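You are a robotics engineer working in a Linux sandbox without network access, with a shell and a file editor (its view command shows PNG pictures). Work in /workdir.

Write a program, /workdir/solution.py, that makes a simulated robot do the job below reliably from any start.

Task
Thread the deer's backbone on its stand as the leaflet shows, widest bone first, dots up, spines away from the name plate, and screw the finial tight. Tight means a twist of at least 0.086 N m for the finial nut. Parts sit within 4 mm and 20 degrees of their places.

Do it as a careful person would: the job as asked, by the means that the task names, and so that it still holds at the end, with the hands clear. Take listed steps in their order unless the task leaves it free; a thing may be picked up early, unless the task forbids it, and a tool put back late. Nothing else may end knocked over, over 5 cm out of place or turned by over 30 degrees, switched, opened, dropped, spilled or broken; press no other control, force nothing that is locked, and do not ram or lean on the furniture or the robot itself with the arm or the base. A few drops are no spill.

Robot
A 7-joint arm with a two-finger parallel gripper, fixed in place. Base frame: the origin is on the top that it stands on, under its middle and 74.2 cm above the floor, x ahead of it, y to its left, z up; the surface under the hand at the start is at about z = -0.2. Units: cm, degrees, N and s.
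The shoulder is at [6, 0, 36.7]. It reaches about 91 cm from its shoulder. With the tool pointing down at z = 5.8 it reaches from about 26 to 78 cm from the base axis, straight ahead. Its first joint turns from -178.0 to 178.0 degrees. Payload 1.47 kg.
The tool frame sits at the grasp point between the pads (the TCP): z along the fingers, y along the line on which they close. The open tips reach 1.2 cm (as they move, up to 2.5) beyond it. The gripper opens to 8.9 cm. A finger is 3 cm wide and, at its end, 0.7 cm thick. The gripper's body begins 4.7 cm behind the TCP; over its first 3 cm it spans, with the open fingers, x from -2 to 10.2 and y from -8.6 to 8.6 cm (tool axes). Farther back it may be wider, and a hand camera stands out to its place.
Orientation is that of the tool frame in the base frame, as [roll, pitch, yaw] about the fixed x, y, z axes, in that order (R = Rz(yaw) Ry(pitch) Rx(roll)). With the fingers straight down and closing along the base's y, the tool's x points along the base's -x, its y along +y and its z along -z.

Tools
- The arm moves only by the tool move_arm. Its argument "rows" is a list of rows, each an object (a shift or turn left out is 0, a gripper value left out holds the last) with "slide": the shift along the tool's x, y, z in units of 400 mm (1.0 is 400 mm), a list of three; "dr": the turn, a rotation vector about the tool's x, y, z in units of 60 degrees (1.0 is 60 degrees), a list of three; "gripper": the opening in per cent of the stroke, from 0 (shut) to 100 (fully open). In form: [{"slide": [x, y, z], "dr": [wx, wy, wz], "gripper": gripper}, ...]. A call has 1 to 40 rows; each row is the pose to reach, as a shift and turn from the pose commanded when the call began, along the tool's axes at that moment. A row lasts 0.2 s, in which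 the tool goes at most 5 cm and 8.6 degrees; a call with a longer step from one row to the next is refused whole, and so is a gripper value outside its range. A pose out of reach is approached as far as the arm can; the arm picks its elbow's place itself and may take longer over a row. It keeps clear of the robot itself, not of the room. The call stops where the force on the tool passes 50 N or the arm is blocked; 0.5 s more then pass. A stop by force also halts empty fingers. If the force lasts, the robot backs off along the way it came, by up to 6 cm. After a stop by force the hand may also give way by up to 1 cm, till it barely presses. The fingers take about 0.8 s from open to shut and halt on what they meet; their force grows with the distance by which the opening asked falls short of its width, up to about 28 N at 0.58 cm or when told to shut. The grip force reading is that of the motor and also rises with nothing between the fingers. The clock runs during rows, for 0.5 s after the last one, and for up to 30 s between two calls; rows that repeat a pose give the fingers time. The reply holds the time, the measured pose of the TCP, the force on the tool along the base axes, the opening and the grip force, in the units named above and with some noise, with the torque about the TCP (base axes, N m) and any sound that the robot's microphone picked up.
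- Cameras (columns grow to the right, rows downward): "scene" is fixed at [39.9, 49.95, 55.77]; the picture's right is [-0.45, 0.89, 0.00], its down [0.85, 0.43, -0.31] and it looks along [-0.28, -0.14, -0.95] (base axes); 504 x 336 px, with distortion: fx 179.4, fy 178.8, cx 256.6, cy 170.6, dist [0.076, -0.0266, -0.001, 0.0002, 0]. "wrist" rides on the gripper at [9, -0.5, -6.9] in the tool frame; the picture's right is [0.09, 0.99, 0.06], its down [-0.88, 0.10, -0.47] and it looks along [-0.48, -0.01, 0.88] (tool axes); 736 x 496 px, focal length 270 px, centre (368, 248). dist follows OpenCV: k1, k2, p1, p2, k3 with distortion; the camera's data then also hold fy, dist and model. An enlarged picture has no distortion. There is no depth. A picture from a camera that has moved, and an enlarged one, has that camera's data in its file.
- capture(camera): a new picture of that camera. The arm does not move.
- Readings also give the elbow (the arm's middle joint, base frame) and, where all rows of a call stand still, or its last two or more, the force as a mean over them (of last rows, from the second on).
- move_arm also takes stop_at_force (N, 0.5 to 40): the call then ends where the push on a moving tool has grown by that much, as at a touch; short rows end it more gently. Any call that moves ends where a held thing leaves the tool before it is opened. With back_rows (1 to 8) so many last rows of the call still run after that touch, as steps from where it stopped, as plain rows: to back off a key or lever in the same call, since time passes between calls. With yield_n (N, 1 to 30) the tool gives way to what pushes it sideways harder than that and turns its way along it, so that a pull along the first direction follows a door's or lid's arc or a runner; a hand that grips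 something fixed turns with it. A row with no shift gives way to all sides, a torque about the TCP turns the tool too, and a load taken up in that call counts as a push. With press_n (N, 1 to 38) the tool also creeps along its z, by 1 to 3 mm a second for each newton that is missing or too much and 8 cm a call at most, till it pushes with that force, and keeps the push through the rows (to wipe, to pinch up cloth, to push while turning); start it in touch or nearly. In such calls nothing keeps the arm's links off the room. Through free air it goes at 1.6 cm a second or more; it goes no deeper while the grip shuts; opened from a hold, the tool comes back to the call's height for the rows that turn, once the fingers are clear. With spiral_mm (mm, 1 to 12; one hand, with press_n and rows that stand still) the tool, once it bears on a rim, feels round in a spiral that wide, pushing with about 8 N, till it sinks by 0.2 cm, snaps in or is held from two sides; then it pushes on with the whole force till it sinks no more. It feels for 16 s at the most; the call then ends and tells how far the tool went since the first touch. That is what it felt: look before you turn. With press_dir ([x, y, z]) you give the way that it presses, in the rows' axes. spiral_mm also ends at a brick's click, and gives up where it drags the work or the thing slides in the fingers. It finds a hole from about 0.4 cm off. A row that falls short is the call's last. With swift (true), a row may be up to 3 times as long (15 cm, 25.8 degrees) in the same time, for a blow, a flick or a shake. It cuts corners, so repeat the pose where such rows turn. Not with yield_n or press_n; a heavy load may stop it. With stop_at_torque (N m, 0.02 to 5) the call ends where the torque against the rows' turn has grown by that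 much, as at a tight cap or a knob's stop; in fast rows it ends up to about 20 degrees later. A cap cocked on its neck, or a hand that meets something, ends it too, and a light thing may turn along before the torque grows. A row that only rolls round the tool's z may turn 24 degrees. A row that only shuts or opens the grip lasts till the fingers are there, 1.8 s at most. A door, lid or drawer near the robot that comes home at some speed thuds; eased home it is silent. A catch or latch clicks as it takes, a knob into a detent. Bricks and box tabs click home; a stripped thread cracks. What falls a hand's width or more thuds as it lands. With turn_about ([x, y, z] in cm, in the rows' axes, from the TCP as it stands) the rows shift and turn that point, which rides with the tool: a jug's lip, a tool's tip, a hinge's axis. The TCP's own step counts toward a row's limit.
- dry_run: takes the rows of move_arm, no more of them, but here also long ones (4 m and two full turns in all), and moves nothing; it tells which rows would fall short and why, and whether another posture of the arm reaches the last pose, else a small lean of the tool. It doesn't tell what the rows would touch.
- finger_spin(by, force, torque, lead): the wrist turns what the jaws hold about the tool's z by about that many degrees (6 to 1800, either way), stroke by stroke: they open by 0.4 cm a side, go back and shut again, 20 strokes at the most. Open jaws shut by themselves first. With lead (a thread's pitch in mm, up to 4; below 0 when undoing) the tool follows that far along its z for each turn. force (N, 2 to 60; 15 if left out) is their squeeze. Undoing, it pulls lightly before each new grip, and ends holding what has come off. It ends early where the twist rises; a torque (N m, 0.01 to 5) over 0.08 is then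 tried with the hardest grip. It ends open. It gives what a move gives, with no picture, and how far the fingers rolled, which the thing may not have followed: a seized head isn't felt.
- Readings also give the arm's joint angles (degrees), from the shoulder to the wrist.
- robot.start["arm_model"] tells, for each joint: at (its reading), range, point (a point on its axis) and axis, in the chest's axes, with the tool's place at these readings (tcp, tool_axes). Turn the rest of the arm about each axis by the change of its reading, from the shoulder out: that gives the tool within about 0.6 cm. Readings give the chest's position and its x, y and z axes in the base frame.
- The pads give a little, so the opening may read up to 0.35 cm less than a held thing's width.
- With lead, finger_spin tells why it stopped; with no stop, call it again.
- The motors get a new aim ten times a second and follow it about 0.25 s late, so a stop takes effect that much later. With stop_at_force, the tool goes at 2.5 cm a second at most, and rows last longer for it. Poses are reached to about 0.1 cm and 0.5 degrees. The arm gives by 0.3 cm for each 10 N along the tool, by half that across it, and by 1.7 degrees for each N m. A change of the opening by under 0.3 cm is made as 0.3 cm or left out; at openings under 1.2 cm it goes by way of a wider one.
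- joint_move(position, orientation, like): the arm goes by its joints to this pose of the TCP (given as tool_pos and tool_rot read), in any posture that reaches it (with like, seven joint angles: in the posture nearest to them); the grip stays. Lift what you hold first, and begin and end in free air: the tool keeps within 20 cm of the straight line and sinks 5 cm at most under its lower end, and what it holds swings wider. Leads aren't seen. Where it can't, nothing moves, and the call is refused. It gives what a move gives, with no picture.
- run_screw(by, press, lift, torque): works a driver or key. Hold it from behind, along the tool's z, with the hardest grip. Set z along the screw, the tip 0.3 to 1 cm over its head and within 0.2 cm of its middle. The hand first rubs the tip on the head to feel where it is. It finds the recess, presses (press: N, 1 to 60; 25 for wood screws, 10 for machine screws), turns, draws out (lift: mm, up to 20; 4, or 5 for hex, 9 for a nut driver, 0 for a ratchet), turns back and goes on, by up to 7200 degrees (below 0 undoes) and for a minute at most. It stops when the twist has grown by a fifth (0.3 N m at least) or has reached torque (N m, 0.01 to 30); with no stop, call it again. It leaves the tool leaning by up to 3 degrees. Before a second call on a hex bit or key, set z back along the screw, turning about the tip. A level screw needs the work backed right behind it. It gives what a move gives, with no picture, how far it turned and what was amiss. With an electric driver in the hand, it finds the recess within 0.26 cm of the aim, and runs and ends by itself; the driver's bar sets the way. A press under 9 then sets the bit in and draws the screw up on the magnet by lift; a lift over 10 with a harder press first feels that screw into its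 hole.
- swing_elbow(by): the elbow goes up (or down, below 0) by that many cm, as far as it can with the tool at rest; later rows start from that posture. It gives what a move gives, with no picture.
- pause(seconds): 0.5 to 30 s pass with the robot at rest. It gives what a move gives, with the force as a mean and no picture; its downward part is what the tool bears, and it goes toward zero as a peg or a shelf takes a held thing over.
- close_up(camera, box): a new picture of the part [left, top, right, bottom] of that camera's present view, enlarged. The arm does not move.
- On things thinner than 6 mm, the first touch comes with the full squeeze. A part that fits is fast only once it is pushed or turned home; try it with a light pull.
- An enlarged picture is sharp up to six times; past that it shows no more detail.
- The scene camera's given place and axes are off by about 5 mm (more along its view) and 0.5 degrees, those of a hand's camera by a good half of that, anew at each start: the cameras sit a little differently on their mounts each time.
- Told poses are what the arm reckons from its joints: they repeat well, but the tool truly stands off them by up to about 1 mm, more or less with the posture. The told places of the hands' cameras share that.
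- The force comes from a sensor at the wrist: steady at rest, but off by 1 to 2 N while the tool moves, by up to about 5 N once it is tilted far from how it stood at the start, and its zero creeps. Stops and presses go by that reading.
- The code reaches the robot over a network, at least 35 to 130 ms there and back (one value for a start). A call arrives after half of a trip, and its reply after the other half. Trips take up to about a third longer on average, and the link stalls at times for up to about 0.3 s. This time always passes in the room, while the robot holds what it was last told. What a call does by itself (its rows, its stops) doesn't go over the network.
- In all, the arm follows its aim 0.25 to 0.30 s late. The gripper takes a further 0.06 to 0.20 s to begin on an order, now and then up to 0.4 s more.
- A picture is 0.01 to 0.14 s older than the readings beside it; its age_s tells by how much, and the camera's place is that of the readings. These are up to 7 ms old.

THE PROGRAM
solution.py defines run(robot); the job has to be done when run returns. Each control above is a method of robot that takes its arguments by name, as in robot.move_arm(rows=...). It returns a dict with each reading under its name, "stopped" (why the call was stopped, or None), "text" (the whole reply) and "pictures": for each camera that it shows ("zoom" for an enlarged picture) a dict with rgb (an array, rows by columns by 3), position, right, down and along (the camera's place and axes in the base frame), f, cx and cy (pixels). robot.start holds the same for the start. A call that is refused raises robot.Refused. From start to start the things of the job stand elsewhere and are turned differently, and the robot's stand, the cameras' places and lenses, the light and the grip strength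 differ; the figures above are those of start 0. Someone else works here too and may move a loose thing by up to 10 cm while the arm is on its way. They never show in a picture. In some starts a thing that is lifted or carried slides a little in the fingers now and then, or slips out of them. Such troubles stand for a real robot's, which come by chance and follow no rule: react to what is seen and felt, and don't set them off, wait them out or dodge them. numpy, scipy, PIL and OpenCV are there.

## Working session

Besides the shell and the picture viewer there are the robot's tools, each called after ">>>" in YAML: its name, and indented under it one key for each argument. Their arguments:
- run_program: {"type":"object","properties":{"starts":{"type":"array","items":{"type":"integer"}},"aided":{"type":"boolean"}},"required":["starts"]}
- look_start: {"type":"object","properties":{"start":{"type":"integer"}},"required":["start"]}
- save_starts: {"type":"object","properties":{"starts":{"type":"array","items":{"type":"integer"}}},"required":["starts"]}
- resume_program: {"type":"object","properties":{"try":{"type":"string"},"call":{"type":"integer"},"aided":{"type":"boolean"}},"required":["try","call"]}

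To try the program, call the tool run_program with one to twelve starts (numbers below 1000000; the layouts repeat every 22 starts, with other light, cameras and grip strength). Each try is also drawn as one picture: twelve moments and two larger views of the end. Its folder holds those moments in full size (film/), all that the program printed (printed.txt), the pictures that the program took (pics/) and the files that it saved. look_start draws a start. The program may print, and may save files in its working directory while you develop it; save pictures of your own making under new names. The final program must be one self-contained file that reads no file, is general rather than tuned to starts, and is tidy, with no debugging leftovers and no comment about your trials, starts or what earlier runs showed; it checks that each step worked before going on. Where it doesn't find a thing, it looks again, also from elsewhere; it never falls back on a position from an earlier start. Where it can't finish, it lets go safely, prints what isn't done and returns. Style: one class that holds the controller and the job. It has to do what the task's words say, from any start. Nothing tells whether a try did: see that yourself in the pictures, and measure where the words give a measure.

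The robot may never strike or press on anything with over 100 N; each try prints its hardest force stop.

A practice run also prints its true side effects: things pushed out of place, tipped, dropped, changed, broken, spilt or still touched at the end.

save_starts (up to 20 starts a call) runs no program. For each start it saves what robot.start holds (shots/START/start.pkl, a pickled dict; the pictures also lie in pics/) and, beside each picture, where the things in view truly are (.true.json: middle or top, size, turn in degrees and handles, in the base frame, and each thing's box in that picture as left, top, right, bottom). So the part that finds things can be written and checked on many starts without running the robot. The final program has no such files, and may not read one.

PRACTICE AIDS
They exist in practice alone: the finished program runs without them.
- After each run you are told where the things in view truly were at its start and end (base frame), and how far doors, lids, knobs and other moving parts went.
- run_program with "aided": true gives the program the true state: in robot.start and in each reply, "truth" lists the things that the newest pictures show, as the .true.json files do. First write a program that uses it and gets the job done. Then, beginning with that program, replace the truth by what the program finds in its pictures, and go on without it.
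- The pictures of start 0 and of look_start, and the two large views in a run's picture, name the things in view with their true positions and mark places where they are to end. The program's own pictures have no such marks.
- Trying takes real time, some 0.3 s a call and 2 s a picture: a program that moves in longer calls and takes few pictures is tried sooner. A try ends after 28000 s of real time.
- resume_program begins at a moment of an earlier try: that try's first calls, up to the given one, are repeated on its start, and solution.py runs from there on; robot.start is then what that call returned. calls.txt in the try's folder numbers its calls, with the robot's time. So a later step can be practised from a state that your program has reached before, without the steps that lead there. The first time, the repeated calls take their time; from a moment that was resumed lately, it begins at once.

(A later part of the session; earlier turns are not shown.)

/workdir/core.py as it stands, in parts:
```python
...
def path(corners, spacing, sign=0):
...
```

```bash
cd /workdir && head -5 runs/045_start193/calls.txt; ls runs/045_start193/pics | head -8; for d in runs/045_*; do echo "== $d"; python3 - "$d" <<'EOF'
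import sys,re
d=sys.argv[1]
L=[l.split() for l in open(d+'/calls.txt')]
m={'capture':'C','close_up':'z','move_arm':'.','joint_move':'j','pause':'P','finger_spin':'S'}
s=''
for l in L:
    s+=next((v for k,v in m.items() if any(k in w for w in l)),'?')
print(s.replace('P','\n  P'))
EOF
done | head -330
```

```text
1 0.1 s capture
2 1.7 s move_arm
3 1.8 s capture
4 2.8 s close_up
5 3.0 s close_up
000_scene.json
000_scene.png
000_wrist.json
000_wrist.png
001_wrist.json
001_wrist.png
003_wrist.json
003_wrist.png
== runs/045_start178
C.CzzzzzzzzzzzzzzzzzjCzzzzzzzzzzzzzjCzzzzzzzzzzzzzzzjCzzzzzzzjj
  Pzj
  Pzj
  Pzj
  Pzj
  Pzjjz.j
  Pz.....j....jCzzzzz.j
  Pz.....j....jj
  Pz.....jj....jj
  Pz.....jj....jj
  Pz.....jzz.zz..z......jzjz.j
  Pz.....zzjzz.zz..z......jzjz.jj
  Pz.....jjzz.zz..z......jzjz.j
  Pz.....zzjzz.zz..z......jzjz.j
  Pz.....j....j
  Pz.....jzz.zz..z......jzjz.j
  Pz.....zzjzz.zz..z......jzjz.jj
  Pz.....jjzz.zz..z......jzjz.j
  Pz.....zzjzz.zz..z......jzjz.j
  Pz.....jj....jj
  Pz.....jzz.zz..z......jzjz.j
  Pz.....zzjzz.zz..z......jzjz.jj
  Pz.....jjzz.zz..z......jzjz.j
  Pz.....jjzz.zz..z..S.S.S.S.jjzjz..
== runs/045_start189
C.CzzzzzzzzzzzzzzzjCzzzzzzzzzzzzzzzj
  Pzj
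  Pzj
  Pzj
  Pzj
  Pzj
  Pzj
  Pzjz.jj
  Pz.....jzz.zz..z......jzjz.j
  Pz.....zzjzz.zz..z......jzjz.j
  Pz.....jzz.zz..z......jzjz.j
  Pz.....zzjzz.zz..z......jzjz.jj
  Pz.........j....j
  Pz.....jjzz.zz..z......jzjz.j
  Pz.....zzjzz.zz..z......jzjz.jj
  Pz.....jjzz.zz..z......jzjz.j
  Pz.....zzjzz.zz..z......jzjz.j
  Pz.....jjzz.zz..z......jzjz.j
  Pz.....zzjzz.zz..z......jjzjz.jj
  Pz.....jjzz.zz..z......jzjz.j
  Pz.....jjzz.zz..z..S.S.S.jzjz..
== runs/045_start190
C.CzzzzzzzzzzzzzzzzjjCzzzzzzzzzzzzzzzjCzzzzzzj
  Pzj
  Pzj
  Pzj
  Pzj
  Pzj
  Pzjz.j
  Pz.....jzz.zz..z...zjzz.zz..z......jzjz.j
  Pz.....zzjzz.zz..z......jzjz.j
  Pz.....jjj....j
  Pz.....jzz.zz..z......jzjz.j
  Pz.....zzjzz.zz..z......jzjz.jj
  Pz.....jjzz.zz..z......jzjz.jj
  Pz.....zzjjzz.zz..z......jzjz.j
  Pz.....jzz.zz..z...zjzz.zz..z...jj....j
  Pz.....jzz.zz..z...zjzz.zz..z.......jzjz.j
  Pz.....zzjjzz.zz..z......jzjz.jj
  Pz.....jzz.zz..z......jzjz.jj
  Pz.....zzjjzz.zz..z......jzjz.j
  Pz.....jzz.zz..z.......jzjz.jj
  Pz.....jjjzz.zz..z...S.S.S.jzjz..
== runs/045_start191
C.Czzzzzzzzzzzzzzzzzj
  Pzj
  Pzj
  Pzj
  Pzj
  Pzj
  Pzj
  Pzjz.jj
  Pz.....jjzz.zz..z......jzjz.j
  Pz.....zzjzz.zz..z......jzjz.j
  Pz.....j....jj
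  Pz.....jjzz.zz..z......jzjz.j
  Pz.....zzjzz.zz..z......jzjz.j
  Pz.....jjzz.zz..z......jzjz.j
  Pz.....zzjzz.zz..z......jzjz.j
  Pz.....jzz.zz..z......jzjz.j
  Pz.....zzjzz.zz..z......jzjz.j
  Pz.....jzz.zz..z......jzjz.j
  Pz.....zzjzz.zz..z......jzjz.jj
  Pz.....jjzz.zz..z......jzjz.jjj
  Pz.....j....jCz.jj
  Pz....j
  Pz....j
  Pz....j
  Pz........j
  Pz.jjj
  Pz...........jCz.j
  Pz.....jj....jj
  Pz.....j....jj
  Pz.....jjzz.zz..z.z..S.S.S.S.jzjz..
== runs/045_start192
C.CzzzzzzzzzzzzzzjCzzzzzzzzjCzzzzzzzj
  Pzj
  Pzj
  Pzj
  Pzj
  Pzj
  Pzjz.j
  Pz.....j....j
  Pz.....jjzz.zz..z......jzjz.j
  Pz.....zzjzz.zz..z......jzjz.j
  Pz.....jjzz.zz..z......jzjz.j
  Pz.....zzjzz.zz..z......jzjz.jj
  Pz.....j....j
  Pz.....jjzz.zz..z......jzjz.j
  Pz.....zzjzz.zz..z......jzjz.jj
  Pz.....jjzz.zz..z......jzjz.j
  Pz.....zzjzz.zz..z......jzjz.j
  Pz.....j....j
  Pz.....jzz.zz..z......jzjz.j
  Pz.....zzjzz.zz..z......jzjz.jj
  Pz.....jjzz.zz..z......jzjz.jj
  Pz.....jjzz.zz..z..S.S.S.S.jzjz..
== runs/045_start193
C.CzzzzzzzzzzzzzzzzzzjCzzzzzzzzzzjCzzzjCzzzzzzzzjCzzzzjjCzzjCzzzzzzzzjCzzjCzzzzzzjCzzzjCzzzzzzzjCzzjjCzzzzzzjCzzzjCzzzzzzj
  Pzj
  Pzj
  Pzj
  Pzj
  Pzj
  Pzj
  Pzj
  Pzj
  Pzj
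  Pzj
  Pzj
  Pzjjj
  Pzj
  Pzjj
  Pzj
  Pzj
  Pzj
  Pzj
  Pzjz..jCzzzzzzzzzzz.j
  Pz.....jzz.zz..z.......jzjz.j
  Pz.....zzjzz.zz..z......jzjz.j
  Pz.....j....j
  Pz........j
  Pz..jCzzz.j
  Pz.....jjzz.zz..z.....zjzz.zz..z...jj....j
  Pz.....jzz.zz..z.......jzjz.j
  Pz.....zzjzz.zz..z......jzjz.jj
  Pz.....jjzz.zz..z.....zjzz.zz..z.....jj....j
  Pz.....jzz.zz..z.......jzjz.j
  Pz.....zzjzz.zz..z......jzjz.jj
  Pz.....jzz.zz..z.....zjzz.zz..z.......jzjz.j
  Pz.....zzjzz.zz..z......jzjz.j
  Pz.....jzz.zz..z.....zjzzz.zz..z.......jzjz.j
  Pz.....zzjzz.zz..z......jzjz.j
  Pz.....jzz.zz..z.z.....zjzz.zz..z.......jzjzjz.jj
  Pz..jCz.j
  Pz.....jjzz.zz..z...S.S.S.jzjz..
== runs/045_start194
C.CzzzzzzzzzzzzzzzzzzzjCzzzzzzzj
  Pzj
  Pzj
  Pzj
  Pzj
  Pzj
  Pzj
  Pzjz.j
  Pz.....jjzz.zz..z......jzjz.j
  Pz.....zzjzz.zz..z......jzjz.j
  Pz.....jjzz.zz..z......jzjz.j
  Pz.....zzjzz.zz..z......jzjz.jj
  Pz.....jjzz.zz..z......jzjz.j
  Pz.....zzjzz.zz..z......jzjz.j
  Pz.....jj....j
  Pz.....jjzz.zz..z......jzjz.j
  Pz.....zzjzz.zz..z......jzjz.j
  Pz.....j....j
  Pz.....jjzz.zz..z......jzjz.j
  Pz.....zzjzz.zz..z......jzjz.jj
  Pz.....jjzz.zz..z......jzjz.j
  Pz.....jzz.zz..z..S.S.S.S.jzjz..
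== runs/045_start195
C.CzzzzzzzzzzzzzzzjCzzzzzzzzzzzzzzzzjCzzzzzzzzjCzzzzzzzzj
  Pzj
  Pzj
  Pzj
  Pzj
  Pzj
  Pzj
  Pzjz.j
  Pz.....jjzz.zz..z......jzjz.j
  Pz.....zzjzz.zz..z......jzjz.j
  Pz.....jj....j
  Pz.....jjzz.zz..z......jzjz.j
  Pz.....zzjzz.zz..z......jzjz.j
  Pz.....jjzz.zz..z......jzjz.j
  Pz.....zzjzz.zz..z......jzjz.jj
  Pz.....jzz.zz..z......jzjz.j
  Pz.....zzjzz.zz..z......jzjz.jj
  Pz.....jj....j
  Pz.....jjzz.zz..z......jzjz.j
  Pz.....zzjzz.zz..z......jzjz.jj
  Pz.....jjzz.zz..z......jzjz.j
  Pz.....jjzz.zz..z..S.S.S.jzjz..
== runs/045_start196
C.CzzzzzzzzzzzzzzzzzzzzjCzzzzzzzzzzzzzzzj
  Pzj
  Pzj
  Pzj
  Pzj
  Pzj
  Pzj
  Pzjz.j
  Pz.....j....j
  Pz.....jzz.zz..z......jzjzjz.j
  Pz.....zzjjzz.zz..z......jzjz.jj
  Pz..jCzzzzzzz.jj
  Pz.......j....j
  Pz.....jzz.zz..z......jzjz.j
  Pz.....zzjjzz.zz..z......jzjz.j
  Pz.....jzz.zz..z......jzjz.j
  Pz.....zzjjzz.zz..z......jzjz.jj
  Pz.....jjzz.zz..z......jzjz.j
  Pz.....zzjzz.zz..z......jzjz.j
  Pz.....jzz.zz..z...zjzz.zz..z......jzjz.jj
  Pz.....zzjjzz.zz..z......jzjz.j
  Pz.....jjzz.zz..z......jzjz.jj
  Pz.....jjzz.zz..z..S.S.S.S.jzjz..
== runs/045_start197
C.CzzzzzzzzzzzzzjCzzzzzzzzzzzzzzjCzzzzzzzzzzjCzzzzzzzzj
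  Pzj
  Pzjj
  Pzjj
  Pzj
  Pzj
  Pzjj
  Pzj
  Pzj
  Pzjzjz.j
  Pz.....jzz.zz..z......jzjz.j
  Pz.....zzjzz.zz..z......jzjz.jj
  Pz.....jjzz.zz..z......jzjz.j
  Pz.....zzjzz.zz..z......jzjz.j
  Pz.....jzz.zz..z......jzjz.j
  Pz.....zzjzz.zz..z......jzjz.jj
  Pz.....jjzz.zz..z......jzjz.j
  Pz.....zzjzz.zz..z......jzjz.jj
  Pz......j
  Pz..jjCzzzzzzzzz.j
  Pz.....j....j
  Pz.....jjzz.zz..z......jzjz.j
  Pz.....zzjzz.zz..z......jzjz.jj
  Pz.....jjzz.zz..z......jzjz.j
  Pz.....jjzz.zz..z..S.S.S.S.jzjz..
== runs/045_start198
C.CzzzzzzzzzzzzzzzzzzzzjCzzzzzjCzzzzzzj
  Pzj
  Pzj
  Pzj
  Pzj
  Pzjz.j
  Pz.....jzz.zz..z......jzjz.j
  Pz.....zzjjzz.zz..z......jzjz....
  Pz.....jj....j
  Pz.....jjzz.zz..z......jzjz.j
  Pz.....zzjzz.zz..z......jzjz.jj
  Pz.....jj....j
  Pz.....jjzz.zz..z......jzjz.j
  Pz.....zzjzz.zz..z......jzjz.j
  Pz.....jjj....j
  Pz.....jjzz.zz..z......jzjz.j
  Pz.....zzjzz.zz..z......jzjz.j
  Pz.....jjj....j
  Pz.....jjzz.zz..z......jzjz.j
  Pz.....zzjzz.zz..z......jzjz.jj
  Pz.....jjzz.zz..z......jzjz.jj
  Pz.....jjzz.zz..z..S.S.S.S.jzjz..
== runs/045_start199
C.CzzzzzzzzzzzzzzzzzjCzzzzzzjCzzzzzjj
  Pzj
  Pzj
  Pzj
  Pzj
  Pzj
  Pzj
  Pzjz.j
  Pz.....jjzz.zz..z.......jzjz.j
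  Pz.....zzjzz.zz..z......jzjz.j
  Pz.....jjzz.zz..z.......jzjz.j
  Pz.....zzjzz.zz..z......jzjz.j
  Pz.....j....jj
  Pz.....jjzz.zz..z......jzjz.j
  Pz.....zzjzz.zz..z......jzjz.jj
  Pz.....jj....j
  Pz.....jjzz.zz..z.......jzjz.j
  Pz.....zzjzz.zz..z......jzjz.jj
  Pz.....jj....j
  Pz.....jjzz.zz..z......jzjz.j
  Pz.....zzjzz.zz..z......jzjz.jj
  Pz.....jjzz.zz..z......jzjz.j
  Pz.....j....j
  Pz.....jjzz.zz..z...S.S.S.S.jzjz..
```

```bash
cd /workdir && ls runs/045_start191/pics | grep png | tail -42 | tr '\n' ' '; echo; for s in 178 191 193 196 197; do echo "== $s"; grep capture runs/045_start$s/calls.txt | tail -3; ls runs/045_start$s/pics | grep wrist.png | wc -l; done; ls runs/045_start191/pics | sed 's/^[0-9]*_//' | sort | uniq -c
```

```text
360_zoom.png 362_zoom.png 366_zoom.png 373_zoom.png 374_zoom.png 376_zoom.png 377_zoom.png 379_zoom.png 380_zoom.png 383_zoom.png 392_zoom.png 394_zoom.png 399_zoom.png 407_zoom.png 408_zoom.png 411_zoom.png 412_zoom.png 415_zoom.png 423_zoom.png 425_zoom.png 431_zoom.png 444_wrist.png 445_zoom.png 450_zoom.png 458_zoom.png 465_zoom.png 472_zoom.png 484_zoom.png 490_zoom.png 505_wrist.png 506_zoom.png 510_zoom.png 526_zoom.png 541_zoom.png 549_zoom.png 550_zoom.png 552_zoom.png 553_zoom.png 557_zoom.png 559_zoom.png 575_zoom.png 577_zoom.png 
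== 178
37 14.0 s capture
54 20.5 s capture
96 83.5 s capture
7
== 191
3 1.3 s capture
399 507.4 s capture
456 603.1 s capture
5
== 193
187 186.7 s capture
289 320.6 s capture
704 865.2 s capture
20
== 196
3 1.1 s capture
25 11.3 s capture
146 174.6 s capture
5
== 197
34 13.4 s capture
46 18.9 s capture
343 429.0 s capture
7
      1 scene.json
      1 scene.png
      5 wrist.json
      5 wrist.png
    144 zoom.json
    144 zoom.png
```

```bash
cd /workdir && cat > /tmp/sheet.py <<'EOF'
import glob,os,cv2,numpy as np
def sheet(rows,out):
    R=[]
    for s,fs in rows:
        T=[]
        for f in fs:
            im=cv2.resize(cv2.imread(f),(330,222),interpolation=cv2.INTER_AREA)
            cv2.putText(im,f"{s} {os.path.basename(f)[:-4]}",(4,16),0,0.5,(0,255,255),1)
            T.append(im)
        T+= [np.zeros((222,330,3),np.uint8)]*(6-len(T))
        R.append(np.hstack(T))
    cv2.imwrite(out,np.vstack(R))
def around(s,k,b,a):
    fs=sorted(glob.glob(f'runs/045_start{s}/pics/*.png'),key=lambda f:int(os.path.basename(f).split('_')[0]))
    w=[i for i,f in enumerate(fs) if 'wrist' in f][k]
    return s,fs[w-b:w+a+1]
sheet([around(178,-1,1,0)[:1]+(around(178,-1,1,0)[1]+around(178,-1,-6,9)[1],),around(191,-2,1,4),around(191,-1,3,2),around(193,-2,3,0)[:1]+(around(193,-2,3,0)[1]+around(193,-2,-3,4)[1],),around(193,-1,2,3),around(196,-1,1,0)[:1]+(around(196,-1,1,0)[1]+around(196,-1,-7,9)[1],),around(197,-1,2,0)[:1]+(around(197,-1,2,0)[1]+around(197,-1,-10,11)[1],)],'/tmp/rec045.png')
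EOF
python3 /tmp/sheet.py
```

```text
(no output)
```

View /tmp/rec045.png

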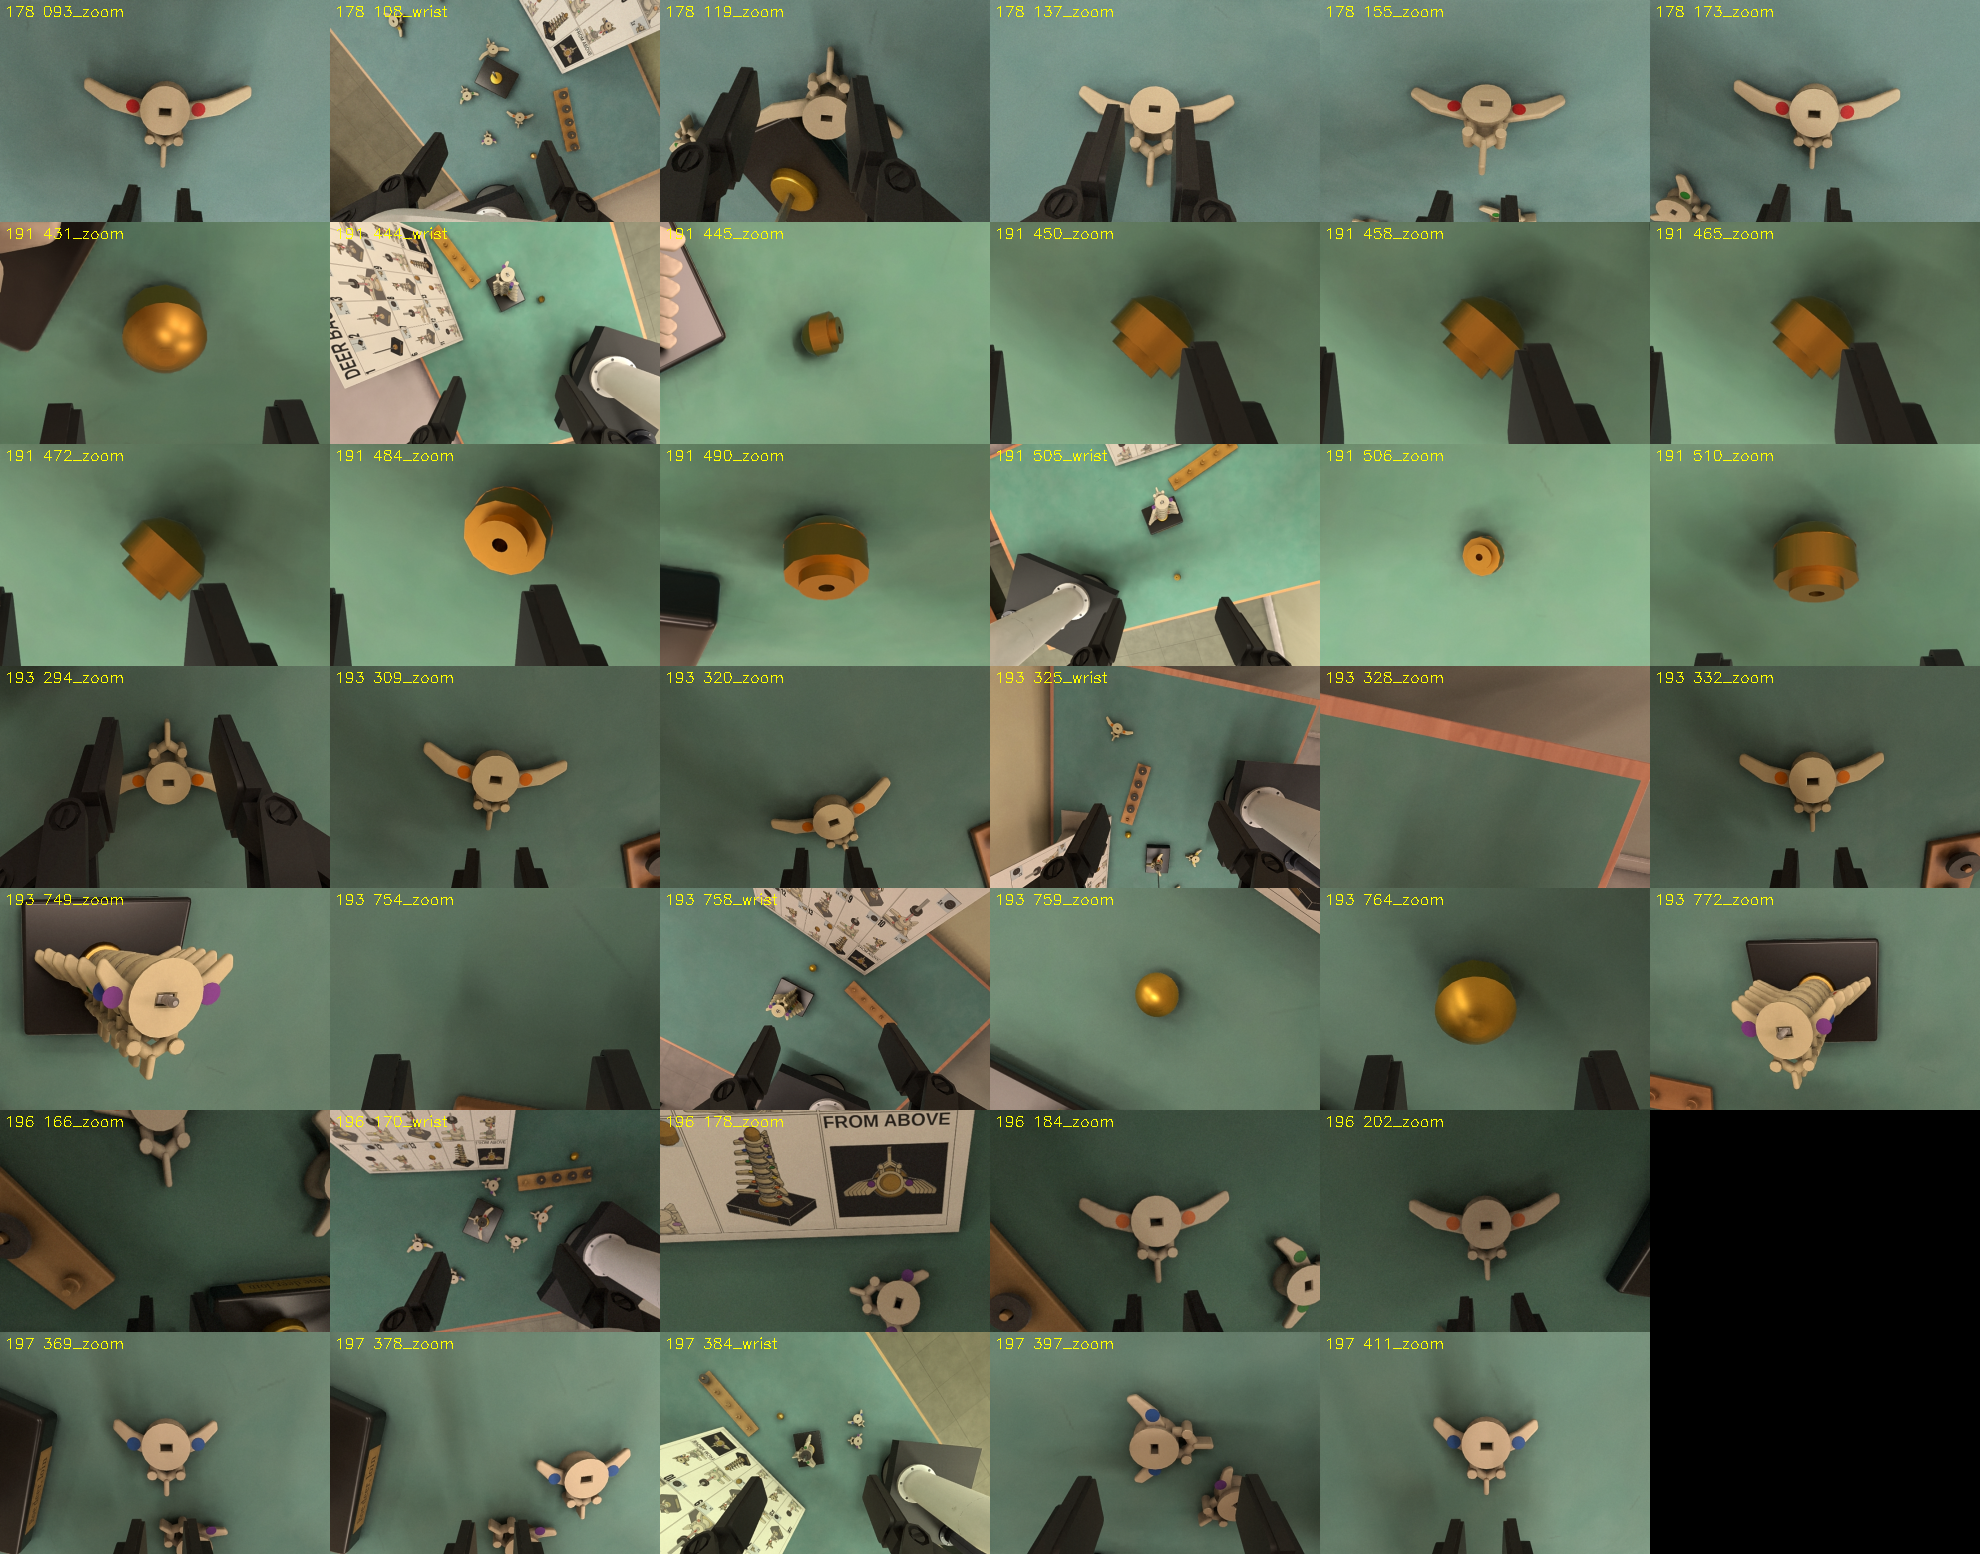

